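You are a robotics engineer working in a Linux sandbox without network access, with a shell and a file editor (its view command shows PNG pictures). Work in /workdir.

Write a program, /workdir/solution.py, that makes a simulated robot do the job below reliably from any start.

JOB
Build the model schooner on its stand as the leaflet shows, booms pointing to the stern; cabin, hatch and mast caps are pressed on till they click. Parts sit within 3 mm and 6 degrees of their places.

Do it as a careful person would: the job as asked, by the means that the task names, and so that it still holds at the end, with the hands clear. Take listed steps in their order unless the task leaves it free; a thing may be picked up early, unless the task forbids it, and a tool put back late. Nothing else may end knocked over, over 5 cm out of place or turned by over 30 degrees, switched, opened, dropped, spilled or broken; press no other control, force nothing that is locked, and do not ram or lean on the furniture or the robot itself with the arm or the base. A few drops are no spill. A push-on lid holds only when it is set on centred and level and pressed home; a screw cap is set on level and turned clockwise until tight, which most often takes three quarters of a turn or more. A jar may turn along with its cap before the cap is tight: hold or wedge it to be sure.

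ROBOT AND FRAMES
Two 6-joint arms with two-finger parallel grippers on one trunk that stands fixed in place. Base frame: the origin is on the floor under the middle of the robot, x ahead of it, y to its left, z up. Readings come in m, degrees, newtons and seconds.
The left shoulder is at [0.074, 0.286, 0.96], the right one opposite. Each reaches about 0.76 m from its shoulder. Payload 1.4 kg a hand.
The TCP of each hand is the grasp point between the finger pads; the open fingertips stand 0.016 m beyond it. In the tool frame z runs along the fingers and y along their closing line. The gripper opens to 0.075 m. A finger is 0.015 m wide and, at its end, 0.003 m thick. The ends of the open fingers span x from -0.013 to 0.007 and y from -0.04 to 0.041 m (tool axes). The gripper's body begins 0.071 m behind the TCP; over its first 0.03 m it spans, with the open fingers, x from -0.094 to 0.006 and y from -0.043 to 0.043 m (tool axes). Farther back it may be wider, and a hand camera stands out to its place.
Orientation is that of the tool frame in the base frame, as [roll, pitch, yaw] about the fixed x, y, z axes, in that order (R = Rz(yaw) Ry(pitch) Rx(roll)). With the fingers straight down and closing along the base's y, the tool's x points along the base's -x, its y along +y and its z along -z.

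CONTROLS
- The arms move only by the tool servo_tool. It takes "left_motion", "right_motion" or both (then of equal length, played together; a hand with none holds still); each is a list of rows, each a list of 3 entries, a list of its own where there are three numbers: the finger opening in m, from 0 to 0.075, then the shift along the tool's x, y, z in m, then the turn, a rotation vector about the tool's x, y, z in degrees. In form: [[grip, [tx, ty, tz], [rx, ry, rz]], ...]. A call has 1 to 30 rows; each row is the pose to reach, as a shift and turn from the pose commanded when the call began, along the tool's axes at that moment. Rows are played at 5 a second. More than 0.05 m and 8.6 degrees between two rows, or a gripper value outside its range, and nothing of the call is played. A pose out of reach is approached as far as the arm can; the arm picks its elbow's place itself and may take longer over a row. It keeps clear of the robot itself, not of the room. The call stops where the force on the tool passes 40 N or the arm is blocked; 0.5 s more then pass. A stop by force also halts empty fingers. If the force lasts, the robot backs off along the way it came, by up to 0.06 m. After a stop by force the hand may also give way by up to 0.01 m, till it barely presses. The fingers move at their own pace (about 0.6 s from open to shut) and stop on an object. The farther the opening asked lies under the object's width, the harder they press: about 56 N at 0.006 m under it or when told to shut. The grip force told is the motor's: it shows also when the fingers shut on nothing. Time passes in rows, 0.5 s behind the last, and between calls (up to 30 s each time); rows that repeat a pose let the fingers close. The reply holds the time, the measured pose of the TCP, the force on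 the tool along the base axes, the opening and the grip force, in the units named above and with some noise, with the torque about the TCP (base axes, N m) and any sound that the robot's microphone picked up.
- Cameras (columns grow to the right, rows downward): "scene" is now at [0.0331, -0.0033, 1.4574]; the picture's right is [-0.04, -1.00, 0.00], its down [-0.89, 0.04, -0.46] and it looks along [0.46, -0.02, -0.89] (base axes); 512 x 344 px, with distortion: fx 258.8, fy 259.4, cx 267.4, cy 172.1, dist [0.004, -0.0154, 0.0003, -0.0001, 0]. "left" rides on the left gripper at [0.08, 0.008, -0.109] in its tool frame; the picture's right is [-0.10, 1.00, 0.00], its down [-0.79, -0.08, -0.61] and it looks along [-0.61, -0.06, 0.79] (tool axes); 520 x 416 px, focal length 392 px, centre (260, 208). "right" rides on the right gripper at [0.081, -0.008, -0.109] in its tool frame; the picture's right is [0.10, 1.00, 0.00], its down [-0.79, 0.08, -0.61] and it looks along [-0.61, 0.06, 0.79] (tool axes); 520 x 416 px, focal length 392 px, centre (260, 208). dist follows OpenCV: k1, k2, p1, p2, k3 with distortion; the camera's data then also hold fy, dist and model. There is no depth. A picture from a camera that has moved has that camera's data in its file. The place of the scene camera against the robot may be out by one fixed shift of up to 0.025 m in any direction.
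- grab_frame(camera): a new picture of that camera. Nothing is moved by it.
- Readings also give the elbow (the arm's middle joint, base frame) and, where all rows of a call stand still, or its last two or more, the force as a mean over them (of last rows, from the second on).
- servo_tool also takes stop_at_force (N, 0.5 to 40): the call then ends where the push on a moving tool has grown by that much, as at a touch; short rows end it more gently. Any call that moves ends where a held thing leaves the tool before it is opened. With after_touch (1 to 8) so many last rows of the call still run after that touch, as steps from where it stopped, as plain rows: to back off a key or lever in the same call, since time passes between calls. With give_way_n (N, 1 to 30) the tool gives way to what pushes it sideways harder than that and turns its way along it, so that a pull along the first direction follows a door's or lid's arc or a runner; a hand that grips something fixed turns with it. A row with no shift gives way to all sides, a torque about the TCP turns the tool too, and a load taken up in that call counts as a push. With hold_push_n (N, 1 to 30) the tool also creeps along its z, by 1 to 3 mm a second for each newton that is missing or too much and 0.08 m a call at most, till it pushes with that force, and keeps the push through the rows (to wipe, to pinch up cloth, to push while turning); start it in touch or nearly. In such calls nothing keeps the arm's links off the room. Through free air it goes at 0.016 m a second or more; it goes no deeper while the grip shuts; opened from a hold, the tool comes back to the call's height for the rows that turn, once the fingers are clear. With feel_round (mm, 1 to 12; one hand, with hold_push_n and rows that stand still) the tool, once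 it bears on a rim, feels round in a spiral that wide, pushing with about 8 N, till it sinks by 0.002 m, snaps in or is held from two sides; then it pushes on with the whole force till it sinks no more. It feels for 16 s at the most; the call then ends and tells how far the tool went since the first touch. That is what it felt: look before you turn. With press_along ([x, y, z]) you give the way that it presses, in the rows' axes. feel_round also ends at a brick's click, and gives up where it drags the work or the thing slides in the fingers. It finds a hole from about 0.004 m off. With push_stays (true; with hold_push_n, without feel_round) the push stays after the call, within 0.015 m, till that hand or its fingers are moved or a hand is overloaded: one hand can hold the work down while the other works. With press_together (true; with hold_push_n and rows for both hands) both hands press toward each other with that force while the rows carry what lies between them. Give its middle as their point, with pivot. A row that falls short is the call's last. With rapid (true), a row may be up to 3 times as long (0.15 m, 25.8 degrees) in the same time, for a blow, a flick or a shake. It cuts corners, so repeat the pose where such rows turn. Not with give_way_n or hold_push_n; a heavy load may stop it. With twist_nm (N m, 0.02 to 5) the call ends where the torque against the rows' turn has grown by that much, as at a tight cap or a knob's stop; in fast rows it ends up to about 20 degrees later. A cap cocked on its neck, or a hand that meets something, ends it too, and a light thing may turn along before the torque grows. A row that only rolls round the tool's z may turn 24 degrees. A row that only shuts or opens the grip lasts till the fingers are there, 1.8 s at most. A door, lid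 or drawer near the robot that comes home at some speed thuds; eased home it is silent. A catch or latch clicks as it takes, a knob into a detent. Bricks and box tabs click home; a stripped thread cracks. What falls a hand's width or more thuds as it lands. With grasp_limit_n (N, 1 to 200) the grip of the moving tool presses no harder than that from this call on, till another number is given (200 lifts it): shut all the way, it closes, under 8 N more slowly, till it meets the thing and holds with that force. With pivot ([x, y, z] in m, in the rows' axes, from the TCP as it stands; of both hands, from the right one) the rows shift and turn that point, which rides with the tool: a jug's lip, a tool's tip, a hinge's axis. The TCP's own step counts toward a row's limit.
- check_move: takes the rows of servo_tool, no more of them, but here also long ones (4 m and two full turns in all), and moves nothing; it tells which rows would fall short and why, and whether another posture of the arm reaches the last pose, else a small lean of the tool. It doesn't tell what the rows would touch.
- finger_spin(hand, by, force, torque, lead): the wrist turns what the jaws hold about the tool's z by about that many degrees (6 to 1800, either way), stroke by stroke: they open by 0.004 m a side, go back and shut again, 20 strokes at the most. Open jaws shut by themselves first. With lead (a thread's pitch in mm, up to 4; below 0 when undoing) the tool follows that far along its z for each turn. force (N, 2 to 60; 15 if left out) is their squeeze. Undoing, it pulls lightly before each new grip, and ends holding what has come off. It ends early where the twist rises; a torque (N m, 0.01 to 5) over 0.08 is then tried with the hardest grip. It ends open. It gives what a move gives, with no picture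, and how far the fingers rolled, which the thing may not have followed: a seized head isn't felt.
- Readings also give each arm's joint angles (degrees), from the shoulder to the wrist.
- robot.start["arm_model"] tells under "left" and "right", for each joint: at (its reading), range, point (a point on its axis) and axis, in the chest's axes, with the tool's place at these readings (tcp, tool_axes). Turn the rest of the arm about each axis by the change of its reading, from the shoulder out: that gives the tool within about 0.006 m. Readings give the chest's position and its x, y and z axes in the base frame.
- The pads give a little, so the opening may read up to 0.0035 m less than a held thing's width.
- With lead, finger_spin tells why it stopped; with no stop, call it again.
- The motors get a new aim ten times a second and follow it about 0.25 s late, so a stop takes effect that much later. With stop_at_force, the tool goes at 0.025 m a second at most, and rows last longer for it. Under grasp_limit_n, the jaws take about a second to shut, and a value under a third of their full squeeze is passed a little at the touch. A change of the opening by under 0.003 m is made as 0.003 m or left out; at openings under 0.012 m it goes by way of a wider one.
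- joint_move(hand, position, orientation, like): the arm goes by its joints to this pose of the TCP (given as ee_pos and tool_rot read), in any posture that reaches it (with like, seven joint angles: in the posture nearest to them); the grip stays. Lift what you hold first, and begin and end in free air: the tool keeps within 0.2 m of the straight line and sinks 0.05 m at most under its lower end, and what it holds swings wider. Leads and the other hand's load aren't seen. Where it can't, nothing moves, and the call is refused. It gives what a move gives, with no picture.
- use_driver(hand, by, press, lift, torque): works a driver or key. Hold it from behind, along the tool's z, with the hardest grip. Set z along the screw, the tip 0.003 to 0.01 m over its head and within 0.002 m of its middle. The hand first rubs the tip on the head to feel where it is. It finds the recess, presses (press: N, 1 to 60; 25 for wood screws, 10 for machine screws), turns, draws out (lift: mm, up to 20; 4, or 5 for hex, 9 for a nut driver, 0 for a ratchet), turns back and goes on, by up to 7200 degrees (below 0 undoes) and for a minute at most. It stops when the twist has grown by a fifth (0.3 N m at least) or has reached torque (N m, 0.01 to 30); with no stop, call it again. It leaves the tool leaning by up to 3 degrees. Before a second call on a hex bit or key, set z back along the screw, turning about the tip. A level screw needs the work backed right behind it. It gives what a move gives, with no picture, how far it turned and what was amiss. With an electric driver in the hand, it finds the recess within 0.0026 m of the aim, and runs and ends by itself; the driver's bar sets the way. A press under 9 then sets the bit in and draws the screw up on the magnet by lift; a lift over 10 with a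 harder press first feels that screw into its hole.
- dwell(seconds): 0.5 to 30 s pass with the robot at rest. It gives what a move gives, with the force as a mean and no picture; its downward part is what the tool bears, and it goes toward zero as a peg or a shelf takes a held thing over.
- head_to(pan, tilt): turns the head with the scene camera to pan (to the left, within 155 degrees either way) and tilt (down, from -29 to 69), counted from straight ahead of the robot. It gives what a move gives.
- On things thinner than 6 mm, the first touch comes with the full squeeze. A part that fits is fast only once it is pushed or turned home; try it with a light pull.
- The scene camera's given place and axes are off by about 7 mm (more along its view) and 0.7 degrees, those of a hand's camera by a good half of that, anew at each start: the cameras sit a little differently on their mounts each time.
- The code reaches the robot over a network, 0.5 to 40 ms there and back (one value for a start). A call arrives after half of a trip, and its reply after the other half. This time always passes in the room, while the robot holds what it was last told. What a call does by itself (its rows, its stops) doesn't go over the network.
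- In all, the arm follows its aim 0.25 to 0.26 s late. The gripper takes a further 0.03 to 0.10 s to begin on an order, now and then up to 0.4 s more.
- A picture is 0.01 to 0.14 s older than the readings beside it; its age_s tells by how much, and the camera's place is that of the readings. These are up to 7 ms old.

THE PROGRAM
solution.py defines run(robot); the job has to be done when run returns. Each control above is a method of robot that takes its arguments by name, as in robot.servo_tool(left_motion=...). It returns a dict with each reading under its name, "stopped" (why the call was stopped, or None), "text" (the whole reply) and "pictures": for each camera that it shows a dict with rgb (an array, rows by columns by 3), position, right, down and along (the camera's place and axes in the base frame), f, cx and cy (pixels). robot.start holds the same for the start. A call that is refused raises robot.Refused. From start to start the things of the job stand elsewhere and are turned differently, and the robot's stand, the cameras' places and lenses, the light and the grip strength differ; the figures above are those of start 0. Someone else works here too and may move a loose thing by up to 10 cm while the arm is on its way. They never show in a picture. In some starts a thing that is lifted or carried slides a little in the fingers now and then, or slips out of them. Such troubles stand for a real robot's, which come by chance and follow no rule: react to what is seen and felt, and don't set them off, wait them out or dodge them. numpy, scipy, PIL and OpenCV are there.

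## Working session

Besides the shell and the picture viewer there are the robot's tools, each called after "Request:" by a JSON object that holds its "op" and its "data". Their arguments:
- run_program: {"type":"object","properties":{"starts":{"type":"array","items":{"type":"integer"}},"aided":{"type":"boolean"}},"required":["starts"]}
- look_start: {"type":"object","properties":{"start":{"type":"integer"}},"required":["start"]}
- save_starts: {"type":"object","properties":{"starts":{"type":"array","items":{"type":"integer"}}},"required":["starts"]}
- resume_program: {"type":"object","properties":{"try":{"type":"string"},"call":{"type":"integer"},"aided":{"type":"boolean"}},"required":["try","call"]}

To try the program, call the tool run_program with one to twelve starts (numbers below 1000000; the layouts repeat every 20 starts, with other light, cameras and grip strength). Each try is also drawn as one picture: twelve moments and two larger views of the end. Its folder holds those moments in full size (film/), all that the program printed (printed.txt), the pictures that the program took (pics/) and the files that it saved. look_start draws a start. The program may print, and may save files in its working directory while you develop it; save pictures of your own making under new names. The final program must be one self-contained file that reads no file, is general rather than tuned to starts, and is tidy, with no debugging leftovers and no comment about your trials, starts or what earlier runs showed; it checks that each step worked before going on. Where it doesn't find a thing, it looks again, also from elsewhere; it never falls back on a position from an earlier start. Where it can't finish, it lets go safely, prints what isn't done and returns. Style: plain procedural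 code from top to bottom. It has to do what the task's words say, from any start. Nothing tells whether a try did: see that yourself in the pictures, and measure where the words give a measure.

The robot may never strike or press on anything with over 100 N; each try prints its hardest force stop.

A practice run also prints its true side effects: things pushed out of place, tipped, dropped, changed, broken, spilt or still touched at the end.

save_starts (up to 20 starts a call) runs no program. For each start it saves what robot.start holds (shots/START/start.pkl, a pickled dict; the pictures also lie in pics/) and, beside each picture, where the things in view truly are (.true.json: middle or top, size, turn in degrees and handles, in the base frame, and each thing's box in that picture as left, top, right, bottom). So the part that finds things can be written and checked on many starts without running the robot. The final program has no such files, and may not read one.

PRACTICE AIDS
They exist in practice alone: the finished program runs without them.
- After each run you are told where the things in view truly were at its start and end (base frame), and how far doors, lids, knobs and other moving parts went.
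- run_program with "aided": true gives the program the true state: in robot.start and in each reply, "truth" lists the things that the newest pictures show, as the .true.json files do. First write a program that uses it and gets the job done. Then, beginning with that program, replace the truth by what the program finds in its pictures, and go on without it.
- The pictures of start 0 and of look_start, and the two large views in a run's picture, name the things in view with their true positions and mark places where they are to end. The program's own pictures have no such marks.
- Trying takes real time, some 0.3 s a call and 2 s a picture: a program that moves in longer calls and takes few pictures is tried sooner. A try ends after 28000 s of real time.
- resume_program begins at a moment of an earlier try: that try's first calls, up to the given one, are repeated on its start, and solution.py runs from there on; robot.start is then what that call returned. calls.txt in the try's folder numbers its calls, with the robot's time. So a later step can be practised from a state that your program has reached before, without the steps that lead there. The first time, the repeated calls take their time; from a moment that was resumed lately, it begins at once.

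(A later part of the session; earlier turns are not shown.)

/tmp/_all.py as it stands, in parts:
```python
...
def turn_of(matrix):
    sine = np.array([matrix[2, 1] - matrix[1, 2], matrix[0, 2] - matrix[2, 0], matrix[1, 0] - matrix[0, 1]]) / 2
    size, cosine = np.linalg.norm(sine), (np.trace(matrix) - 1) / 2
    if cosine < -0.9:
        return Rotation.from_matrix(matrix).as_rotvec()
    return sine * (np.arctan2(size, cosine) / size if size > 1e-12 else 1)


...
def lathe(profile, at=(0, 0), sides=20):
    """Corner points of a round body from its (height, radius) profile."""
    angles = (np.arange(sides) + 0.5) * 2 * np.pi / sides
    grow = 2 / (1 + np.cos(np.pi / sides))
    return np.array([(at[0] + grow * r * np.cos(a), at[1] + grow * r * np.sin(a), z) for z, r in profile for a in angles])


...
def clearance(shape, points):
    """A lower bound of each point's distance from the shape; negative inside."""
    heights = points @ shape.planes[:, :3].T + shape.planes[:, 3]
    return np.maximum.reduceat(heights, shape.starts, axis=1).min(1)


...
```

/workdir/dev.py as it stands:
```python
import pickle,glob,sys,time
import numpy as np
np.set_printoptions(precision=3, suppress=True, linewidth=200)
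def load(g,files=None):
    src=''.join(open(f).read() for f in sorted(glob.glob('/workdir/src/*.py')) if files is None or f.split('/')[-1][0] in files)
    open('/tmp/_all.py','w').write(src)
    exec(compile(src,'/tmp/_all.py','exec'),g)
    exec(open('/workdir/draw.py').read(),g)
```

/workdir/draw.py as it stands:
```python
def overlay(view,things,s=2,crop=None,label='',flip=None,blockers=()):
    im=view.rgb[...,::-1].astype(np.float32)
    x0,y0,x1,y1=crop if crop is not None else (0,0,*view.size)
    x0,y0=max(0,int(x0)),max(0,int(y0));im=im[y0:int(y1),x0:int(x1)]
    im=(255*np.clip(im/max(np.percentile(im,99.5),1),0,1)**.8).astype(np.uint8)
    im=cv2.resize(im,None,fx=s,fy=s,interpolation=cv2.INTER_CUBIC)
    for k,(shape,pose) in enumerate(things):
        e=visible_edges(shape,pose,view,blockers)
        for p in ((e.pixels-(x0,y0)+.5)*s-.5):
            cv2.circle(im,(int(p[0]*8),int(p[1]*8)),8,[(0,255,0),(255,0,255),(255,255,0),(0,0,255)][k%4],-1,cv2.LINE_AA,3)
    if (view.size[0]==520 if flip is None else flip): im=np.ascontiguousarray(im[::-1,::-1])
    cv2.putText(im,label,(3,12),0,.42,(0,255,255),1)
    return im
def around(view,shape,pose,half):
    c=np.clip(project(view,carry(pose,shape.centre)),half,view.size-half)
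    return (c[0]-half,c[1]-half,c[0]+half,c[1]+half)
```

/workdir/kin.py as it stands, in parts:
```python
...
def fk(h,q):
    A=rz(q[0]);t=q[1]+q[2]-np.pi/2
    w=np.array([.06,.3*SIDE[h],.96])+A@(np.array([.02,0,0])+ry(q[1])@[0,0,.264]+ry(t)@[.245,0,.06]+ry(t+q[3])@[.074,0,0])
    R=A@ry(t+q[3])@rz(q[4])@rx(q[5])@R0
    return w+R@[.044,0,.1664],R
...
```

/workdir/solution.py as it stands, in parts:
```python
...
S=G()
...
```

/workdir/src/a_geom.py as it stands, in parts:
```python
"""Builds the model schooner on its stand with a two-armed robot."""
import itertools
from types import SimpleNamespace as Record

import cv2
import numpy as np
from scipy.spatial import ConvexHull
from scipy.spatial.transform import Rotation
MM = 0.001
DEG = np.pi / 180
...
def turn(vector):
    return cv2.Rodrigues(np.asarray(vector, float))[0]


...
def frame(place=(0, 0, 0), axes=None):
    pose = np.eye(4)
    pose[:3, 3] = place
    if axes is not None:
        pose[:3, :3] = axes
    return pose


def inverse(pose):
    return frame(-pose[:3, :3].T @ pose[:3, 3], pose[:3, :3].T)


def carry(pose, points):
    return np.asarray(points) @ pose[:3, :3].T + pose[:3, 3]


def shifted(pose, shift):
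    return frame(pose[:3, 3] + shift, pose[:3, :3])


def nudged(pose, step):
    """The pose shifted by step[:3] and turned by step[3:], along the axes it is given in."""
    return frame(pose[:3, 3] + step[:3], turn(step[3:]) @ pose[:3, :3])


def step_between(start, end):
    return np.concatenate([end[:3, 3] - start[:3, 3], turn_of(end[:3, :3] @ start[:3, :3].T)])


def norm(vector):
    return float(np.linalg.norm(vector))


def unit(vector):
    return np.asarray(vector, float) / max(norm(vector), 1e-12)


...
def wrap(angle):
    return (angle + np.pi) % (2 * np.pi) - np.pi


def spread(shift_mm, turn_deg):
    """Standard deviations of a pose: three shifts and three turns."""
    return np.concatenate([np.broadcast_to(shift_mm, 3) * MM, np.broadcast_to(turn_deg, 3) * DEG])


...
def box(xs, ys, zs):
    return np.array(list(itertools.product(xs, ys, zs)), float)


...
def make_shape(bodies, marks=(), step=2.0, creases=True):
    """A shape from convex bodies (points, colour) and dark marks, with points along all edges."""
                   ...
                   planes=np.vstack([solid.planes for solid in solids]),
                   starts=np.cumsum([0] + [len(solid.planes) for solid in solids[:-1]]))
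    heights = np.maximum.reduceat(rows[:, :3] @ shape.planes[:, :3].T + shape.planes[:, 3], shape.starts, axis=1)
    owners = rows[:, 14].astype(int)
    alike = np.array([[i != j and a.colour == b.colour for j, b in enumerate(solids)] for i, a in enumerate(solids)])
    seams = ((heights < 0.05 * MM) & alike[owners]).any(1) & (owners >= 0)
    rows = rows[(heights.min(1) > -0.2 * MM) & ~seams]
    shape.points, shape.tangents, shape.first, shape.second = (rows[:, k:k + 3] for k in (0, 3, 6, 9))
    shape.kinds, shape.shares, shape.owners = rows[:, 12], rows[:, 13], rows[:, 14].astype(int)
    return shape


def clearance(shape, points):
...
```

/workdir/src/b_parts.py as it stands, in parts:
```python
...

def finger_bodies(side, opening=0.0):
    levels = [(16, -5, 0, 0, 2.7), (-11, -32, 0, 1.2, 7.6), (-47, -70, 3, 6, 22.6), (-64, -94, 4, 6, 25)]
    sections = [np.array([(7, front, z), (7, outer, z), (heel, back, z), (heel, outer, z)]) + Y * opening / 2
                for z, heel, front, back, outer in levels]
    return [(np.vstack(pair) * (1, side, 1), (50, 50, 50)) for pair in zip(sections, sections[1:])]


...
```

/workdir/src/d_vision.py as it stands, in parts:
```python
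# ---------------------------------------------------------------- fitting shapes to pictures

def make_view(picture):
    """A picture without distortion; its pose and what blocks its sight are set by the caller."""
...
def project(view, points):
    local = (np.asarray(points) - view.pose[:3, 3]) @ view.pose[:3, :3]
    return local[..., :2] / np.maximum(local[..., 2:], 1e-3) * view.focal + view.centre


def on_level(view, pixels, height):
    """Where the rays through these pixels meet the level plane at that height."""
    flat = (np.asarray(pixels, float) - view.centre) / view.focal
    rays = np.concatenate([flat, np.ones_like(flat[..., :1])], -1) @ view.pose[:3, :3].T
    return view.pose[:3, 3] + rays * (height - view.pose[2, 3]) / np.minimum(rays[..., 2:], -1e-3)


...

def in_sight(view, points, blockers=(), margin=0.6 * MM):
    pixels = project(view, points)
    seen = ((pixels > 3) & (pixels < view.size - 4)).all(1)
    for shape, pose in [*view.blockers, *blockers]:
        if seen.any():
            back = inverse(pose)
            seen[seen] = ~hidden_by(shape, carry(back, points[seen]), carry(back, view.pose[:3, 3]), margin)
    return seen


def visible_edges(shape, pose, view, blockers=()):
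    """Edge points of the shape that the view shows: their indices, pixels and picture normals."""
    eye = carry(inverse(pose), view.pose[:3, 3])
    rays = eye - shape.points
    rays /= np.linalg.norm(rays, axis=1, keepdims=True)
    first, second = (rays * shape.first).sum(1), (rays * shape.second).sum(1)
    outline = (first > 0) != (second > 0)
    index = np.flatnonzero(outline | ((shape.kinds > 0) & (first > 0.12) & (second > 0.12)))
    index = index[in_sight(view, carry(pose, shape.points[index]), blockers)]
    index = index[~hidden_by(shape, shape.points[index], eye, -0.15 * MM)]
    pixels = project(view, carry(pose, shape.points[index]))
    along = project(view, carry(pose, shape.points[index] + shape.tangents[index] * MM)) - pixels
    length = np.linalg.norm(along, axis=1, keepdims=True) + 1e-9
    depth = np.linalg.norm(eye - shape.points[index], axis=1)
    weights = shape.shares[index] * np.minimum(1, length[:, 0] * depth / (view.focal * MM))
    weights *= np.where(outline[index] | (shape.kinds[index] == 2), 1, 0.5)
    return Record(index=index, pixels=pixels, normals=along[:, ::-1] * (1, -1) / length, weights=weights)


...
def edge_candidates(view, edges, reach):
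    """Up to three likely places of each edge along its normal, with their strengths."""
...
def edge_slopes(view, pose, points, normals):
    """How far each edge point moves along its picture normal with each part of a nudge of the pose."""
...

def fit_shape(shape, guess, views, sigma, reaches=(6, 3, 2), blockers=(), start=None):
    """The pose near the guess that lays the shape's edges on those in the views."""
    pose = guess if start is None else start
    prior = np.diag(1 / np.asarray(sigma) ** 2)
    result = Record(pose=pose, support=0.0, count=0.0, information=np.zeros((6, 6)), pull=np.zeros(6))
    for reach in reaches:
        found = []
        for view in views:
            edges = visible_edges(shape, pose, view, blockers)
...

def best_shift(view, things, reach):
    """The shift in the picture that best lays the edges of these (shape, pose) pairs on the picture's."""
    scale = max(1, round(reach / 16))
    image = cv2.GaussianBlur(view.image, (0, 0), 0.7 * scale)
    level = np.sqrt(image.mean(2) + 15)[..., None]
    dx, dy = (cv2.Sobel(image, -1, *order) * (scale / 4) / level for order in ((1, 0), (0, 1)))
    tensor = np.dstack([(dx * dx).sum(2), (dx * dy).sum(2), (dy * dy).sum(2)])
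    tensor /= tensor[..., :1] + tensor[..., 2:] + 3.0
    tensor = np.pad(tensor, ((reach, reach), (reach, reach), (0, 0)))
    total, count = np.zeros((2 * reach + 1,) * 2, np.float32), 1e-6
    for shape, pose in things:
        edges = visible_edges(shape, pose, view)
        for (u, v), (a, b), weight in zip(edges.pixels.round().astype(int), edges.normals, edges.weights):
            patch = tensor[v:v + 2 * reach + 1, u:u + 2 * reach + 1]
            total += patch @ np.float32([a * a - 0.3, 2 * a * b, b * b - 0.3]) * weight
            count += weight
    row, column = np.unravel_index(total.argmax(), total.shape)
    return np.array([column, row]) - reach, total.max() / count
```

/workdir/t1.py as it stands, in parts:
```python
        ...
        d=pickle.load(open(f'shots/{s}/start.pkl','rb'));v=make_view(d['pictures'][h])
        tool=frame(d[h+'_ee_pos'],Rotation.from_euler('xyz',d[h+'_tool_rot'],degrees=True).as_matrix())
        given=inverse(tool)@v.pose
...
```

View /workdir/v/a.png

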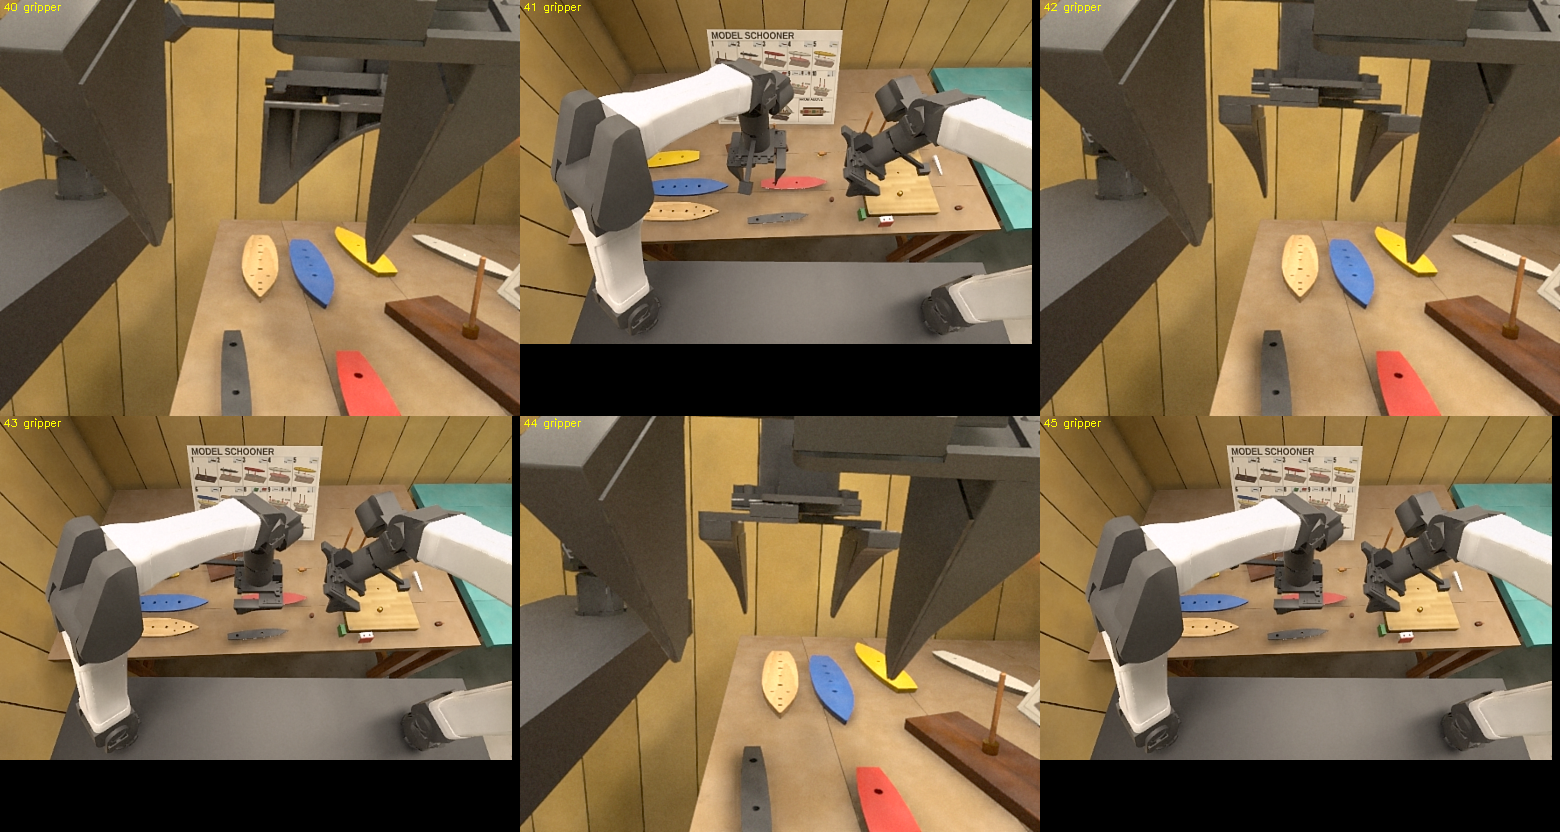

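```bash
cd /workdir && python - <<'E'
import dev;dev.load(globals());from dev import *
L=pickle.load(open('runs/006_start17/log.pkl','rb'))
v=make_view(L[41]['pic']);print(v.pose[:3,3])
for z in(.86,.88,.9):print(z,on_level(v,[(300,262),(450,262),(120,322),(420,322),(470,275)],z).round(3).tolist())
print(on_level(v,[(200,237),(480,228),(115,72),(410,68),(200,124),(315,124)],.74).round(3).tolist())
v=make_view(L[40]['pic']);print(v.pose[:3,3])
for z in(.86,.88,.9):print(z,on_level(v,[(519-60,415-290),(519-120,415-207),(519-80,415-197)],z).round(3).tolist())
E
cat > src/c_arm.py <<'E'
# ---------------------------------------------------------------- the arms

HANDS = ("left", "right")
SIDE = {"left": 1, "right": -1}
OTHER = {"left": "right", "right": "left"}
SHOULDERS = {hand: frame((0.06, 0.3 * SIDE[hand], 0.96)) for hand in HANDS}
UPPER_ARM, FOREARM, WRIST = 0.264, (0.245, 0, 0.06), 0.074
JOINTS = [((0, 0, 0), Z), ((0.02, 0, 0), Y), ((0, 0, UPPER_ARM), Y), (FOREARM, Y), ((WRIST, 0, 0), Z), ((0, 0, 0), X)]
FLANGE = frame((0.1664, 0, -0.044), turn(Y * 90 * DEG))
LOWEST, HIGHEST = np.array([[-100, -70, -62, -84, -84, -114], [100, 110, 80, 84, 84, 114]]) * DEG
LEVERS = np.array([0.55, 0.55, 0.45, 0.27, 0.2, 0.12])
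MASSES = [(1, 1.47, (0, 0, 0.132)), (2, 0.98, (0.122, 0, 0.03)), (3, 0.87, (0.066, 0, 0)), (5, 0.8, (0.075, 0, -0.012))]
PARKED = np.array([0, -25, 30, 30, 0, 0]) * DEG
DOWN = turn(Y * np.pi)
OPEN = 0.075


def camera_mount(hand):
    along = unit((-0.61, -0.0598 * SIDE[hand], 0.79))
    right = unit(np.cross(np.cross(along, (-0.0975 * SIDE[hand], 0.9952, 0)), along))
    return frame((0.08, 0.008 * SIDE[hand], -0.109), np.array([right, np.cross(along, right), along]).T)


def link_poses(base, q):
    """The poses of the six links and of the tool."""
    poses = [base]
    for (offset, axis), angle in zip(JOINTS, q):
        poses.append(poses[-1] @ frame(offset, turn(axis * angle)))
    return [*poses[1:], poses[-1] @ FLANGE]


def joints_for(base, tool):
    """The joint angles for a pose of the tool; beyond its reach the arm is stretched toward it."""
    flange = inverse(base) @ tool @ inverse(FLANGE)
    x, y, z = flange[:3, 3]
    yaw = math.atan2(y, x)
    rest = turn(-Z * yaw) @ flange[:3, :3]
    pitch = math.atan2(-rest[2, 0], rest[0, 0])
    out, up = math.hypot(x, y) - JOINTS[1][0][0] - WRIST * math.cos(pitch), z + WRIST * math.sin(pitch)
    length = math.hypot(*FOREARM)
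    bend = math.acos(min(1, (out ** 2 + up ** 2 - UPPER_ARM ** 2 - length ** 2) / (2 * UPPER_ARM * length)))
    shoulder = math.atan2(out, up) - math.atan2(length * math.sin(bend), UPPER_ARM + length * math.cos(bend))
    elbow = bend - math.atan2(FOREARM[0], FOREARM[2])
    return np.array([yaw, shoulder, elbow, wrap(pitch - shoulder - elbow),
                     math.atan2(rest[1, 0], math.hypot(rest[1, 1], rest[1, 2])), math.atan2(-rest[1, 2], rest[1, 1])])


def joint_effects(q):
    """How each joint nudges the tool, and the weight that each joint bears."""
    poses = link_poses(np.eye(4), q)
    axes = np.array([pose[:3, :3] @ axis for pose, (_, axis) in zip(poses, JOINTS)])
    points = np.array([pose[:3, 3] for pose in poses[:6]])
    torques = sum((np.arange(6) <= link) * (np.cross(carry(poses[link], centre) - points, -9.81 * mass * Z) * axes).sum(1)
                  for link, mass, centre in MASSES)
    return np.vstack([np.cross(axes, poses[6][:3, 3] - points).T, axes.T]), torques


def finger_bodies(side, opening=0.0):
    levels = [(16, -5, 0, 0, 2.7), (-11, -32, 0, 1.2, 7.6), (-47, -70, 3, 6, 22.6), (-64, -94, 4, 6, 25)]
    sections = [np.array([(7, front, z), (7, outer, z), (heel, back, z), (heel, outer, z)]) + Y * opening / 2
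                for z, heel, front, back, outer in levels]
    return [(np.vstack(pair) * (1, side, 1), "black") for pair in zip(sections, sections[1:])]


def block(xs, ys, zs, step=15):
    return make_shape([(box(xs, ys, zs), "black")], step=step)


FINGERS = {side: make_shape(finger_bodies(side), step=5) for side in (1, -1)}
OPEN_FINGERS = make_shape(finger_bodies(1, OPEN / MM) + finger_bodies(-1, OPEN / MM), creases=False)
OPEN_FINGERS.shares *= OPEN_FINGERS.points[:, 2] > -44 * MM
PALM = block((-94, 9), (-45, 45), (-100, -62))
MOTOR = block((-82, -6), (-38, 38), (-200, -100))
CAMERA_STALK = {hand: block((0, 101), (8 * SIDE[hand] - 15, 8 * SIDE[hand] + 15), (-138, -99)) for hand in HANDS}
LINKS = {1: block((-35, 35), (-45, 45), (0, 300), 30), 2: block((-35, 280), (-42, 42), (0, 95), 30),
         3: block((-35, 108), (-45, 45), (-38, 85), 30)}
PLATFORM = (block((-200, 160), (-420, 420), (780, 900), 20), np.eye(4))


def gripper(tool, opening):
    """The fingers and the palm of a hand, as (shape, pose) pairs."""
    return [(FINGERS[side], tool @ frame(Y * side * opening / 2)) for side in (1, -1)] + [(PALM, tool)]


E
python - <<'E'
import re
s=open('/workdir/src/b_parts.py').read();s=s[:s.index('def finger_bodies')];open('/workdir/src/b_parts.py','w').write(s)
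s=open('/workdir/src/a_geom.py').read()
s=s.replace("import itertools\n","import itertools\nimport math\n").replace("from scipy.spatial import ConvexHull","from scipy.linalg import block_diag\nfrom scipy.spatial import ConvexHull")
s=s.replace('''    shape.kinds, shape.shares, shape.owners = rows[:, 12], rows[:, 13], rows[:, 14].astype(int)
''','''    shape.kinds, shape.shares, shape.owners = rows[:, 12], rows[:, 13], rows[:, 14].astype(int)
    cloud = np.vstack([corners, shape.points])
    shape.cloud = cloud[np.unique(np.floor(cloud / (min(step, 3) * MM)), axis=0, return_index=True)[1]]
''')
s=s.replace('''def norm(vector):''','''def lever(arm):
    """Turns a nudge about one point into the same nudge about a point that far from it."""
    matrix = np.eye(6)
    matrix[:3, 3:] = [[0, arm[2], -arm[1]], [-arm[2], 0, arm[0]], [arm[1], -arm[0], 0]]
    return matrix


def both(axes):
    """Turns both halves of a nudge by these axes."""
    matrix = np.zeros((6, 6))
    matrix[:3, :3] = matrix[3:, 3:] = axes
    return matrix


def norm(vector):''')
s=s.replace('''    """Standard deviations of a pose: three shifts and three turns."""
    return np.concatenate([np.broadcast_to(shift_mm, 3) * MM, np.broadcast_to(turn_deg, 3) * DEG])''','''    """The covariance of a pose from the standard deviations of its three shifts and three turns."""
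    return np.diag(np.concatenate([np.broadcast_to(shift_mm, 3) * MM, np.broadcast_to(turn_deg, 3) * DEG]) ** 2)''')
open('/workdir/src/a_geom.py','w').write(s)
s=open('/workdir/src/d_vision.py').read()
a=s.index('def fit_shape');b=s.index('def best_shift')
s=s[:a]+'''def fit_shape(shape, guess, view, doubt, reaches=(6, 3, 2), start=None):
    """The pose near the guess that lays the shape's edges on those in the view."""
    pose = guess if start is None else start
    prior = np.linalg.inv(doubt)
    fit = Record(pose=pose, support=0.0, count=0.0, information=np.zeros((6, 6)), pull=np.zeros(6))
    for reach in reaches:
        edges = visible_edges(shape, pose, view)
        if edges.weights.sum() < 2:
            break
        places, strengths = edge_candidates(view, edges, reach)
        points, rows = shape.points[edges.index], np.arange(len(places))
        for width in np.maximum(reach * np.array([0.6, 0.4, 0.3, 0.22]), 0.7):
            gaps = places - ((project(view, carry(pose, points)) - edges.pixels) * edges.normals).sum(1)[:, None]
            votes = strengths / (1 + (gaps / width) ** 2) ** 2
            pick = votes.argmax(1)
            weights = votes[rows, pick] * edges.weights
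            fit.count, fit.support = edges.weights.sum(), weights.sum() / edges.weights.sum()
            weights *= 6 / (1 + weights.sum() / 30)
            slopes = edge_slopes(view, pose, points, edges.normals)
            fit.information, fit.pull = slopes.T @ (slopes * weights[:, None]), slopes.T @ (weights * gaps[rows, pick])
            step = np.linalg.solve(fit.information + prior, fit.pull + prior @ step_between(pose, guess))
            fit.pull -= fit.information @ step
            fit.pose = pose = nudged(pose, step)
    return fit


'''+s[b:]
s=s.replace("def in_sight(view, points, blockers=(), margin=0.6 * MM):","def in_sight(view, points, margin=0.6 * MM):").replace("for shape, pose in [*view.blockers, *blockers]:","for shape, pose in view.blockers:").replace("def visible_edges(shape, pose, view, blockers=()):","def visible_edges(shape, pose, view):").replace("shape.points[index]), blockers)]","shape.points[index]))]")
open('/workdir/src/d_vision.py','w').write(s)
s=open('/workdir/draw.py').read().replace(",blockers=()","").replace(",view,blockers)",",view)");open('/workdir/draw.py','w').write(s)
E
cat > src/e_world.py <<'E'
# ---------------------------------------------------------------- what is known: one Kalman filter over all poses

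world = Record()
ARM_ERRORS = np.array([[1.5, 1.5, 1.5, 4, 2.5, 2.5],  # joint offsets in degrees
                       [0.01, 0.05, 0.1, 0.8, 1.5, 2],  # flex in degrees per newton metre
                       [0.12, 0.05, 0.05, 0.1, 0.1, 0.12],  # backlash
                       [0.1, 0.1, 0.1, 0.15, 0.15, 0.15]]) * DEG  # a rest that drifts with the posture


def add_node(name, local, doubt, parent=None, **more):
    """A pose that rides on its parent's; the filter holds its error as a nudge along the parent's axes."""
    slots = len(world.covariance) + np.arange(len(doubt))
    world.covariance = block_diag(world.covariance, doubt)
    world.nodes.append(Record(name=name, local=local, parent=parent, slots=slots, effect=np.eye(6), **more))
    return world.nodes[-1]


def pose_of(node):
    return np.eye(4) if node is None else pose_of(node.parent) @ node.local


def slopes_of(node, point):
    """How the filter's unknowns nudge the node about this point, along the base axes."""
    slopes = np.zeros((6, len(world.covariance)))
    while node is not None:
        above = pose_of(node.parent)
        slopes[:, node.slots] = lever(point - carry(above, node.local[:3, 3])) @ both(above[:3, :3]) @ node.effect
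        node = node.parent
    return slopes


def doubt_between(node, reference, point):
    slopes = slopes_of(node, point) - slopes_of(reference, point)
    return slopes @ world.covariance @ slopes.T


def learn(node, reference, information, pull):
    """Takes in a measurement of the node against the reference: its information and its pull on the node."""
    point = pose_of(node)[:3, 3]
    slopes = slopes_of(node, point) - slopes_of(reference, point)
    shared = world.covariance @ slopes.T
    gain = shared @ np.linalg.inv(np.eye(6) + information @ slopes @ shared)
    change = gain @ pull
    world.covariance -= gain @ information @ shared.T
    world.covariance = (world.covariance + world.covariance.T) / 2
    for each in world.nodes:
        if each.name in HANDS:
            each.errors += change[each.slots].reshape(4, 6)
            update_arm(each)
        else:
            each.local = nudged(each.local, change[each.slots])


def attach(node, parent):
    """From now on the node rides on this parent."""
    pose, above = pose_of(node), pose_of(parent)
    change = np.eye(len(world.covariance))
    change[node.slots] = both(above[:3, :3].T) @ (slopes_of(node, pose[:3, 3]) - slopes_of(parent, pose[:3, 3]))
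    world.covariance = change @ world.covariance @ change.T
    node.parent, node.local = parent, inverse(above) @ pose


def loosen(node, doubt, about=None):
    """Allows for an unknown nudge of the node, given along the axes and about the origin of a pose."""
    about = pose_of(node) if about is None else about
    into = both(pose_of(node.parent)[:3, :3].T) @ lever(pose_of(node)[:3, 3] - about[:3, 3]) @ both(about[:3, :3])
    world.covariance[np.ix_(node.slots, node.slots)] += into @ doubt @ into.T


def reset(node, parent, local, doubt):
    world.covariance[node.slots, :] = world.covariance[:, node.slots] = 0
    world.covariance[np.ix_(node.slots, node.slots)] = doubt
    node.parent, node.local = parent, local


def error_terms(arm, q):
    return np.array([np.ones(6), joint_effects(q)[1], arm.slack, np.ones(6)])


def update_arm(arm):
    """The true joint angles and tool pose that follow from the arm's reading."""
    arm.q = arm.reading + (arm.errors * arm.terms).sum(0)
    arm.local = link_poses(np.eye(4), arm.q)[6]


def note_reading(arm, tool):
    reading = joints_for(SHOULDERS[arm.name], tool)
    moved, arm.reading = reading - arm.reading, reading
    arm.slack = np.clip(arm.slack + moved / (0.15 * DEG), -1, 1)
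    kept, drift = np.exp(-norm(moved) / (30 * DEG)), arm.slots[18:]
    arm.errors[3] *= kept
    world.covariance[drift, :] *= kept
    world.covariance[:, drift] *= kept
    world.covariance[drift, drift] += (1 - kept ** 2) * ARM_ERRORS[3] ** 2
    arm.terms = error_terms(arm, reading)
    update_arm(arm)
    arm.effect = np.tile(joint_effects(arm.q)[0], 4) * arm.terms.ravel()


def read_tool(reply, hand):
    return frame(reply[hand + "_ee_pos"], Rotation.from_euler("xyz", reply[hand + "_tool_rot"], degrees=True).as_matrix())


def note_reply(reply):
    for hand, arm in world.arms.items():
        note_reading(arm, read_tool(reply, hand))
        arm.width = reply[hand + "_width"]
    return reply


def begin(robot):
    vars(world).update(robot=robot, covariance=np.zeros((0, 0)), nodes=[], things=[], arms={}, fixtures=[PLATFORM],
                       random=np.random.default_rng(1))
    for hand in HANDS:
        tool = read_tool(robot.start, hand)
        base = add_node("shoulder", SHOULDERS[hand], spread(14, 0.15))
        arm = add_node(hand, np.eye(4), np.diag(ARM_ERRORS.ravel() ** 2), base, errors=np.zeros((4, 6)), slack=np.zeros(6),
                       reading=joints_for(SHOULDERS[hand], tool), command=tool, opening=OPEN, load=None,
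                       way=np.zeros(6), lag=np.zeros(6))
        arm.camera = add_node("camera", camera_mount(hand), spread((3, 3, 4), 0.4), arm,
                              given=inverse(tool) @ make_view(robot.start["pictures"][hand]).pose)
        world.arms[hand] = arm
    note_reply(robot.start)


def arm_bodies(arm, q=None, opening=None):
    """An arm's bodies as (shape, pose) pairs: fingers, palm, motor, links and camera."""
    poses = link_poses(arm.parent.local, arm.q if q is None else q)
    return (gripper(poses[6], arm.width if opening is None else opening) + [(MOTOR, poses[6])]
            + [(shape, poses[link]) for link, shape in LINKS.items()] + [(CAMERA_STALK[arm.name], poses[6])])


def placed(things):
    return [(thing.shape, pose_of(thing)) for thing in things]


# ---------------------------------------------------------------- looking

FIT_NOISE = spread(0.08, 0.06)


def aim_view(view, without=()):
    """Gives the view its present pose and all that may block its sight."""
    view.pose = pose_of(view.camera)
    view.blockers = placed(thing for thing in world.things if not any(thing is other for other in without))
    for arm in world.arms.values():
        view.blockers += arm_bodies(arm)[:3] if view.camera is arm.camera else arm_bodies(arm)
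    return view


def take_picture(arm):
    view = make_view(world.robot.grab_frame(camera=arm.name)["pictures"][arm.name])
    note_reading(arm, view.pose @ inverse(arm.camera.given))
    view.camera = arm.camera
    return aim_view(view)


def take_in(fit, node, reference):
    """Lets the filter learn from a fit of the node's shape in a picture of the reference camera."""
    damping = np.linalg.inv(np.eye(6) + fit.information @ FIT_NOISE)
    pull = fit.pull + fit.information @ step_between(pose_of(node), fit.pose)
    learn(node, reference, damping @ fit.information, damping @ pull)


def slid(view, pose, shape, pixels):
    """The pose shifted by that many pixels in the picture."""
    distance = (carry(pose, shape.centre) - view.pose[:3, 3]) @ view.pose[:3, 2]
    return shifted(pose, view.pose[:3, :2] @ pixels * distance / view.focal)


def measure(view, thing, least=0.4):
    """Fits a thing where it is expected. Returns the fit, or None where too little of it is in sight."""
    aim_view(view, [thing])
    pose = pose_of(thing)
    edges = visible_edges(thing.shape, pose, view)
    if edges.weights.sum() < 12:
        return None
    doubt = doubt_between(thing, view.camera, pose[:3, 3]) + FIT_NOISE
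    slopes = edge_slopes(view, pose, thing.shape.points[edges.index], edges.normals)
    reach = int(min(3 * np.sqrt((slopes @ doubt * slopes).sum(1).max()) + 2, 80))
    start = slid(view, pose, thing.shape, best_shift(view, [(thing.shape, pose)], reach)[0]) if reach > 7 else pose
    fit = fit_shape(thing.shape, pose, view, doubt, (min(reach, 7), 3, 2) if reach > 3 else (3, 2), start)
    step = step_between(pose, fit.pose)
    fit.surprise = step @ np.linalg.solve(doubt, step)
    fit.good = fit.support > least and fit.surprise < 40
    if fit.good:
        take_in(fit, thing, view.camera)
    return fit


def measure_all(view):
    """Measures all things in sight, the plainest first. Returns their fits by name."""
    amounts = [visible_edges(thing.shape, pose_of(thing), aim_view(view, [thing])).weights.sum() for thing in world.things]
    fits = {world.things[k].name: measure(view, world.things[k]) for k in np.argsort(amounts)[::-1] if amounts[k] >= 12}
    return {name: fit for name, fit in fits.items() if fit}


def calibrate_mount(arm, view):
    """Finds the camera's place on its hand from the outline of the open fingers."""
    tool = pose_of(arm)
    view.blockers = [(PALM, tool)]
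    start = shifted(tool, view.pose[:3, :2] @ best_shift(view, [(OPEN_FINGERS, tool)], 30)[0] * 0.14 / view.focal)
    fit = fit_shape(OPEN_FINGERS, tool, view, doubt_between(arm, arm.camera, tool[:3, 3]), (10, 6, 3, 2, 2), start)
    if fit.support > 0.4:
        take_in(fit, arm, arm.camera)
    return fit.support > 0.4


E
python - <<'E'
import dev;dev.load(globals());from dev import *
import kin
r=np.random.default_rng(0)
for k in range(3):
    q=r.uniform(LOWEST,HIGHEST);T=link_poses(SHOULDERS['left'],q)[6];p,R=kin.fk('left',q+[0,0,np.pi/2,0,0,0])
    print(abs(T-frame(p,R)).max(),abs(joints_for(SHOULDERS['left'],T)-q).max())
print(link_poses(SHOULDERS['left'],PARKED)[6])
E
```

```text
[0.039 0.001 1.463]
0.86 [[0.165, -0.073, 0.86], [0.169, -0.415, 0.86], [0.043, 0.301, 0.86], [0.05, -0.311, 0.86], [0.142, -0.45, 0.86]]
0.88 [[0.161, -0.07, 0.88], [0.165, -0.401, 0.88], [0.042, 0.291, 0.88], [0.05, -0.301, 0.88], [0.139, -0.435, 0.88]]
0.9 [[0.157, -0.068, 0.9], [0.161, -0.388, 0.9], [0.042, 0.281, 0.9], [0.05, -0.291, 0.9], [0.135, -0.42, 0.9]]
[[0.256, 0.196, 0.74], [0.293, -0.621, 0.74], [0.979, 0.676, 0.74], [1.022, -0.619, 0.74], [0.684, 0.26, 0.74], [0.69, -0.171, 0.74]]
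[ 0.337 -0.262  0.986]
0.86 [[0.19, -0.015, 0.86], [0.129, 0.234, 0.86], [0.054, 0.273, 0.86]]
0.88 [[0.214, -0.054, 0.88], [0.162, 0.155, 0.88], [0.099, 0.188, 0.88]]
0.9 [[0.237, -0.093, 0.9], [0.195, 0.076, 0.9], [0.144, 0.103, 0.9]]
1.6653345369377348e-16 3.141592653589793
2.498001805406602e-16 6.661338147750939e-16
5.551115123125783e-17 1.199040866595169e-14
[[-0.5736  0.      0.8192  0.3894]
 [ 0.      1.      0.      0.3   ]
 [-0.8192  0.     -0.5736  1.0638]
 [ 0.      0.      0.      1.    ]]
```

```bash
cd /workdir && sed -i 's/^PLATFORM = .*/PLATFORM = (block((-200, 165), (-450, 450), (800, 875), 20), np.eye(4))/' src/c_arm.py && cat > src/f_motion.py <<'E'
# ---------------------------------------------------------------- moving

FRICTION = np.array([0.2, 0.4, 0.25, 0.35, 0.25, 0.25]) * DEG


class Trouble(Exception):
    """A step didn't work as planned."""


def allowed(arm, q):
    reading = q - arm.errors[0]
    out = UPPER_ARM * math.sin(q[1]) + FOREARM[0] * math.cos(q[1] + q[2]) + FOREARM[2] * math.sin(q[1] + q[2])
    return bool(out > 0.08 and (np.maximum(LOWEST - reading, reading - HIGHEST) < 0).all() and abs(q[3:5]).max() < 88 * DEG)


def reach(arm, tool):
    """The joint angles for this pose of the tool, or None."""
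    q = joints_for(arm.parent.local, tool)
    return q if allowed(arm, q) else None


def tool_at(arm, q):
    return link_poses(arm.parent.local, q)[6]


def rides_on(node, other):
    return node is not None and (node is other or rides_on(node.parent, other))


def obstacles_for(arm, without=()):
    """All that this arm has to keep clear of, each with a box round it and a distance to keep on top."""
    things = [thing for thing in world.things if not any(rides_on(thing, other) for other in (arm, *without))]
    groups = [(placed(things), 0), (world.fixtures, 0.01), (arm_bodies(world.arms[OTHER[arm.name]]), 0.025)]
    bodies = [body for group, _ in groups for body in group]
    clouds = [carry(pose, shape.cloud) for shape, pose in bodies]
    return Record(bodies=bodies, clouds=clouds, pads=np.array([pad for group, pad in groups for _ in group]),
                  low=np.array([cloud.min(0) for cloud in clouds]), high=np.array([cloud.max(0) for cloud in clouds]))


def gap(bodies, obstacles, enough=0.05, floor=TABLE):
    """The least distance of these bodies from the table and the obstacles, up to what is enough."""
    least = enough
    for shape, pose in bodies:
        corners = carry(pose, shape.corners)
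        low, high = corners.min(0), corners.max(0)
        least = min(least, low[2] - floor)
        apart = np.maximum(obstacles.low - high, low - obstacles.high).max(1) - obstacles.pads
        for k in np.flatnonzero(apart < least):
            if least < -3 * MM:
                return least
            (other, other_pose), cloud, pad = obstacles.bodies[k], obstacles.clouds[k], obstacles.pads[k]
            near = cloud[(np.maximum(low - cloud, cloud - high) < max(least, 0) + pad).all(1)]
            if len(near):
                least = min(least, clearance(shape, (near - pose[:3, 3]) @ pose[:3, :3]).min() - pad)
            least = min(least, clearance(other, carry(inverse(other_pose) @ pose, shape.cloud)).min() - pad)
    return least


def moving_bodies(arm, q, opening=None):
    """The bodies of the arm and of its load at these joint angles."""
    bodies = arm_bodies(arm, q, opening)
    return bodies + [(thing.shape, bodies[2][1] @ thing.local) for thing in world.things if thing.parent is arm]


def find_way(arm, goal, opening):
    """Corner postures of a way to the goal that keeps clear of everything."""
    obstacles, start = obstacles_for(arm), arm.q

    def room(q):
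        return gap(moving_bodies(arm, q, max(opening, arm.width)), obstacles) if allowed(arm, q) or q is start else -1

    def span(a, b):
        return norm((a - b) * LEVERS)

    def clear(a, b, margin):
        done = 0.0
        while done < span(a, b):
            q = a + (b - a) * done / span(a, b) if done else a
            spare = room(q) - min(margin, *(first + 0.15 * span(q, end) for first, end in ends))
            if spare < 0:
                return False
            done += 0.6 * spare + 0.006
        return True

    ends = [(room(end) - 2 * MM, end) for end in (start, goal)]
    for attempt in range(400):
        boldness = min(1, 0.15 + attempt / 60)
        corners = [end + boldness * (world.random.uniform() * (PARKED - end) * (0, 1, 1, 0.5, 0.5, 0)
                                     + world.random.normal(size=6) * 0.25 * boldness) for end in (start, goal)]
        corners = [[start, goal], [start, (corners[0] + corners[1]) / 2, goal], [start, *corners, goal]][attempt and 1 + attempt % 2]
        margin = 0.025 if attempt < 150 else 0.012
        if all(room(q) > margin for q in corners[1:-1]) and all(clear(a, b, margin) for a, b in zip(corners, corners[1:])):
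            return corners
    raise Trouble("no free way for the %s arm" % arm.name)


def send(arm, aims, **options):
    """Plays these poses, given as the robot reads them, as rows."""
    for first in range(0, len(aims), 30):
        rows = [inverse(arm.command) @ aim for aim in aims[first:first + 30]]
        rows = [[arm.opening, row[:3, 3].tolist(), (turn_of(row[:3, :3]) / DEG).tolist()] for row in rows]
        reply = note_reply(world.robot.servo_tool(**{arm.name + "_motion": rows}, **options))
        arm.command = aims[first:first + 30][-1]
        if reply["stopped"]:
            arm.command = read_tool(reply, arm.name)
            break
    return reply


def play(arm, path, **options):
    """Follows a path of true joint angles; the aim leads each joint by its friction."""
    aims, last = [], arm.q
    for q in path:
        arm.way = np.where(abs(q - last) > 0.02 * DEG, np.sign(q - last), arm.way)
        reading, last = q - (arm.errors * error_terms(arm, q)).sum(0), q
        aims.append(link_poses(SHOULDERS[arm.name], reading + arm.lag + FRICTION * arm.way)[6])
    return send(arm, aims, **options)


def travel(arm, goal):
    corners, path = find_way(arm, goal, arm.opening), []
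    for a, b in zip(corners, corners[1:]):
        tools = [tool_at(arm, q) for q in np.linspace(a, b, 6)]
        steps = [step_between(one, two) for one, two in zip(tools, tools[1:])]
        count = math.ceil(5 * max(max(norm(step[:3]) / 0.035, norm(step[3:]) / (6 * DEG)) for step in steps) + 1e-6)
        path += [*np.linspace(a, b, count + 1)[1:], b]
    reply = play(arm, path)
    if reply["stopped"]:
        raise Trouble("the %s arm was stopped: %s" % (arm.name, reply["stopped"]))


def set_opening(arm, opening, **options):
    arm.opening = opening
    return send(arm, [arm.command] * 2, **options)


def view_postures(arm, target, distance, count, tilt=45):
    """Postures in which the camera looks past the fingertips at the target, from about that distance."""
    mount = arm.camera.local
    for _ in range(count):
        yaw, pitch, roll, far, up, side = world.random.uniform(-1, 1, 6)
        axes = turn(Z * yaw * np.pi) @ turn(Y * (pitch + 0.3) * -tilt * DEG) @ turn(X * roll * tilt * 0.7 * DEG) @ DOWN
        sight = mount[:3, :3] @ unit((0.12 * side, -0.2 + 0.1 * up, 1))
        q = reach(arm, frame(target - axes @ (mount[:3, 3] + sight * distance * (1 + 0.12 * far)), axes))
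        if q is not None:
            yield q


def view_from(arm, q, without=()):
    """What the arm's camera would have before it in this posture."""
    blockers = placed(thing for thing in world.things if not rides_on(thing, arm) and not any(thing is t for t in without))
    own = moving_bodies(arm, q)
    return Record(pose=own[2][1] @ arm.camera.local, focal=392, centre=np.array([260, 208]), size=np.array([520, 416]),
                  blockers=blockers + own[:3] + own[8:] + arm_bodies(world.arms[OTHER[arm.name]]))


E
cat > devlog.py <<'E'


import pickle as _pickle, time as _time, traceback as _tb
class _Log:
    def __init__(self, robot):
        self._robot, self.start, self.Refused, self.log, self.tag = robot, robot.start, robot.Refused, [], ''
        self.log.append(dict(call='start', reply=robot.start))
    def __getattr__(self, name):
        def call(**kw):
            reply = getattr(self._robot, name)(**kw)
            arms = getattr(world, 'arms', {})
            self.log.append(dict(call=name, kw=kw, reply=reply, tag=self.tag, command={h: a.command.copy() for h, a in arms.items()}))
            return reply
        return call
_run = run
def run(robot):
    np.set_printoptions(precision=3, suppress=True, linewidth=200)
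    t0 = _time.time(); log = _Log(robot)
    try: _run(log)
    except Exception: print(_tb.format_exc()[-900:])
    _pickle.dump(log.log, open('log.pkl', 'wb'))
    print('real time', round(t0 % 10000), round(_time.time() % 10000), 'cpu', round(_time.process_time()))
E
cat > exp3.py <<'E'
ROUGH={'model stand':[(box((-100,100),(-43,43),(-54,-38)),'x'),(lathe([(-38,7),(54,5)]),'x'),(lathe([(-38,7),(54,5)],(-72,0)),'x')]}
def tag(t): world.robot.tag=t
def collect(arm,target,dist,n,name,tilt=45):
    ob=obstacles_for(arm);seen=[]
    qs=[q for q in view_postures(arm,target,dist,900,tilt)]
    qs=[q for q in qs[:120] if gap(moving_bodies(arm,q),ob)>.03]
    pts=target+np.array([[0,0,0],[.008,0,0],[-.008,0,0],[0,.008,0],[0,-.008,0]])
    own=[t for t in world.things if norm(carry(pose_of(t),t.shape.centre)-target)<.02 or name=='stand']
    qs=[q for q in qs if in_sight(view_from(arm,q,own),pts).all()]
    D=[unit((tool_at(arm,q)@arm.camera.local)[:3,3]-target) for q in qs]
    pick=[]
    for k in range(min(n,len(qs))):
        pick.append(max(range(len(qs)),key=lambda i:min([norm(D[i]-D[j]) for j in pick],default=-D[i][2])))
    while pick:
        i=min(pick,key=lambda i:norm((qs[i]-arm.q)*LEVERS));pick.remove(i)
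        try: travel(arm,qs[i])
        except Trouble as e: print(e);continue
        tag(name);v=take_picture(arm);tag('')
def sync(arm,q):
    T=link_poses(SHOULDERS[arm.name],q)[6]
    r=note_reply(world.robot.joint_move(hand=arm.name,position=T[:3,3].tolist(),orientation=Rotation.from_matrix(T[:3,:3]).as_euler('xyz',degrees=True).tolist()));arm.command=T
def run(robot):
    begin(robot);L,R=world.arms['left'],world.arms['right']
    for a in (L,R):
        a.errors[0,3]=-4*DEG;a.parent.local=shifted(a.parent.local,[-.013,0,.004]);update_arm(a)
        sync(a,a.reading);travel(a,PARKED)
    tag('scene');r=robot.grab_frame(camera='scene');tag('')
    T={ (t['name'],tuple(np.round(t['centre'],2))):t for t in r['truth']+robot.start['truth']}
    for k in ((-25,55),(-40,65)):
        robot.head_to(pan=k[0],tilt=k[1]);tag('scene');r=robot.grab_frame(camera='scene');tag('')
        T.update({(t['name'],tuple(np.round(t['centre'],2))):t for t in r['truth']})
    T=list(T.values());print(len(T),[t['name'][-5:] for t in T[16:]])
    for t in T:
        s=np.array(t['size'])*500
        if t['tilt']>30:s[:2]=s.max();s[2]=(t['foot_top_z'][1]-t['foot_top_z'][0])*500
        sh=make_shape(ROUGH.get(t['name'],[(box((-s[0],s[0]),(-s[1],s[1]),(-s[2],s[2])),'x')]),step=6)
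        world.things.append(add_node(t['name'],frame(t['centre'],turn(Z*t['yaw']*DEG)),spread(1,1),shape=sh))
    m=max([t for t in T if 'mast' in t['name'] and 'cap' not in t['name']],key=lambda t:t['centre'][1]);A=frame([*m['centre'][:2],.74],turn(Z*(m['yaw']+90)*DEG))
    world.things.append(add_node('tray',A,spread(1,1),shape=block((-300,25),(-170,25),(0,24),10)))
    world.fixtures+=[(block((100,400),(40,560),(0,330),30),A),(block((-500,500),(740,800),(0,600),30),A)]
    for a in (L,R): tag('mount');take_picture(a);tag('')
    for t in T:
        n=t['name'];c=np.array(t['centre']);a=L if c[1]>0 else R
        if any(k in n for k in('helm','cask','bowsprit','cabin','hatch','cap')):
            if norm(a.q-PARKED)<.1 and norm(world.arms[OTHER[a.name]].q-PARKED)>.1: travel(world.arms[OTHER[a.name]],PARKED)
            collect(a,c,.19,3 if 'cap' in n else 5,n)
        elif 'sail' in n or t is m:
            if norm(L.q-PARKED)>.1: travel(L,PARKED)
            collect(R,c,.25,4,n,60)
    if norm(L.q-PARKED)>.1: travel(L,PARKED)
    collect(R,carry(A,[-.2,-.07,.024]),.32,4,'tray',30)
    travel(R,PARKED)
    for t in T:
        if any(k in t['name'] for k in('keel','red hull','white','deck')): collect(L,np.array(t['centre']),.25,3,t['name'])
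    # friction
    q0=joints_for(SHOULDERS['left'],frame([.36,.25,.86],turn(Y*-10*DEG)@DOWN));travel(L,q0);tag('friction')
    for k in [*range(0,7),*range(5,-7,-1),*range(-5,1)]:
        send(L,[link_poses(SHOULDERS['left'],q0+k*.25*DEG)[6]]*2)
    for k in range(3): note_reply(robot.dwell(seconds=2))
    for k in range(10):
        q=q0+world.random.choice([-1,1],6)*world.random.uniform(.5,1.3,6)*DEG
        send(L,[link_poses(SHOULDERS['left'],q)[6]]*2)
    tag('')
E
cat src/*.py exp3.py devlog.py > solution.py && python -c "
import time;t=time.time()
import solution;print(time.time()-t)"
```

```text
0.46147632598876953
```

```bash
cd /workdir && cat > fake0.py <<'E'
import sys,pickle,json,glob,numpy as np,os
import solution as S
from scipy.spatial.transform import Rotation
class Fake:
    class Refused(Exception):pass
    def __init__(s,n):
        s.start=pickle.load(open(f'shots/{n}/start.pkl','rb'));s.start['truth']=json.load(open(glob.glob(f'shots/{n}/pics/*scene*.true.json')[0]))['things']
        s.T={h:S.read_tool(s.start,h) for h in S.HANDS};s.w={h:.075 for h in S.HANDS};s.t=0;s.n=0;s.p=0
        s.m={h:S.inverse(s.T[h])@S.make_view(s.start['pictures'][h]).pose for h in S.HANDS}
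    def reply(s):
        r=dict(stopped=None,text='');s.n+=1;s.t+=.5
        for h in S.HANDS: r.update({h+'_ee_pos':s.T[h][:3,3],h+'_tool_rot':Rotation.from_matrix(s.T[h][:3,:3]).as_euler('xyz',degrees=True),h+'_width':s.w[h]})
        return r
    def servo_tool(s,**k):
        for h in S.HANDS:
            if h+'_motion' in k:
                last=np.eye(4)
                for g,t,r in k[h+'_motion']:
                    T=S.frame(t,S.turn(np.radians(r)));d=S.step_between(last,T);last=T;s.t+=.2
                    assert S.norm(d[:3])<.05 and S.norm(d[3:])<np.radians(8.6),d
                s.T[h]=s.T[h]@T;s.w[h]=g
        return s.reply()
    def joint_move(s,hand,position,orientation): s.T[hand]=S.frame(position,Rotation.from_euler('xyz',orientation,degrees=True).as_matrix());return s.reply()
    def head_to(s,**k):return s.reply()
    def dwell(s,**k):return s.reply()
    def grab_frame(s,camera):
        p=dict(s.start['pictures'][camera]);s.p+=1
        if camera!='scene':
            C=s.T[camera]@s.m[camera];p.update(position=C[:3,3],right=C[:3,0],down=C[:3,1],along=C[:3,2])
        return dict(pictures={camera:p},truth=s.start['truth'])
f=Fake(int(sys.argv[1]));os.chdir('/tmp');S.run(f);print(f.t,f.n,f.p)
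E
python fake0.py 16; python fake0.py 9
```

```text
16 []
 "/workdir/solution.py", line 861, in run
    if any(k in t['name'] for k in('keel','red hull','white','deck')): collect(L,np.array(t['centre']),.25,3,t['name'])
                                                                       ~~~~~~~^^^^^^^^^^^^^^^^^^^^^^^^^^^^^^^^^^^^^^^^^
  File "/workdir/solution.py", line 812, in collect
    qs=[q for q in view_postures(arm,target,dist,900,tilt)]
                   ~~~~~~~~~~~~~^^^^^^^^^^^^^^^^^^^^^^^^^^
  File "/workdir/solution.py", line 795, in view_postures
    q = reach(arm, frame(target - axes @ (mount[:3, 3] + sight * distance * (1 + 0.12 * far)), axes))
  File "/workdir/solution.py", line 669, in reach
    q = joints_for(arm.parent.local, tool)
  File "/workdir/solution.py", line 260, in joints_for
    bend = math.acos(min(1, (out ** 2 + up ** 2 - UPPER_ARM ** 2 - length ** 2) / (2 * UPPER_ARM * length)))
ValueError: math domain error

real time 1688 1691 cpu 3
160.39999999999955 46 37
16 []
Traceback (most recent call last):
  File "/workdir/solution.py", line 889, in run
    try: _run(log)
         ~~~~^^^^^
  File "/workdir/solution.py", line 853, in run
    collect(a,c,.19,3 if 'cap' in n else 5,n)
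    ~~~~~~~^^^^^^^^^^^^^^^^^^^^^^^^^^^^^^^^^^
  File "/workdir/solution.py", line 812, in collect
    qs=[q for q in view_postures(arm,target,dist,900,tilt)]
                   ~~~~~~~~~~~~~^^^^^^^^^^^^^^^^^^^^^^^^^^
  File "/workdir/solution.py", line 795, in view_postures
    q = reach(arm, frame(target - axes @ (mount[:3, 3] + sight * distance * (1 + 0.12 * far)), axes))
  File "/workdir/solution.py", line 669, in reach
    q = joints_for(arm.parent.local, tool)
  File "/workdir/solution.py", line 260, in joints_for
    bend = math.acos(min(1, (out ** 2 + up ** 2 - UPPER_ARM ** 2 - length ** 2) / (2 * UPPER_ARM * length)))
ValueError: math domain error

real time 1692 1694 cpu 3
130.20000000000104 36 31
```

```bash
cd /workdir && python - <<'E'
s=open('src/c_arm.py').read()
s=s.replace("    bend = math.acos(min(1, (out ** 2 + up ** 2 - UPPER_ARM ** 2 - length ** 2) / (2 * UPPER_ARM * length)))","    bend = math.acos(max(-1, min(1, (out ** 2 + up ** 2 - UPPER_ARM ** 2 - length ** 2) / (2 * UPPER_ARM * length))))")
open('src/c_arm.py','w').write(s)
E
cat src/*.py exp3.py devlog.py > solution.py; python fake0.py 16; python fake0.py 9;python fake0.py 3
```

```text
16 []
real time 1703 1706 cpu 4
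207.99999999999804 88 40
16 []
real time 1706 1710 cpu 4
238.29999999999652 93 46
16 []
real time 1710 1713 cpu 4
228.699999999997 95 42
```

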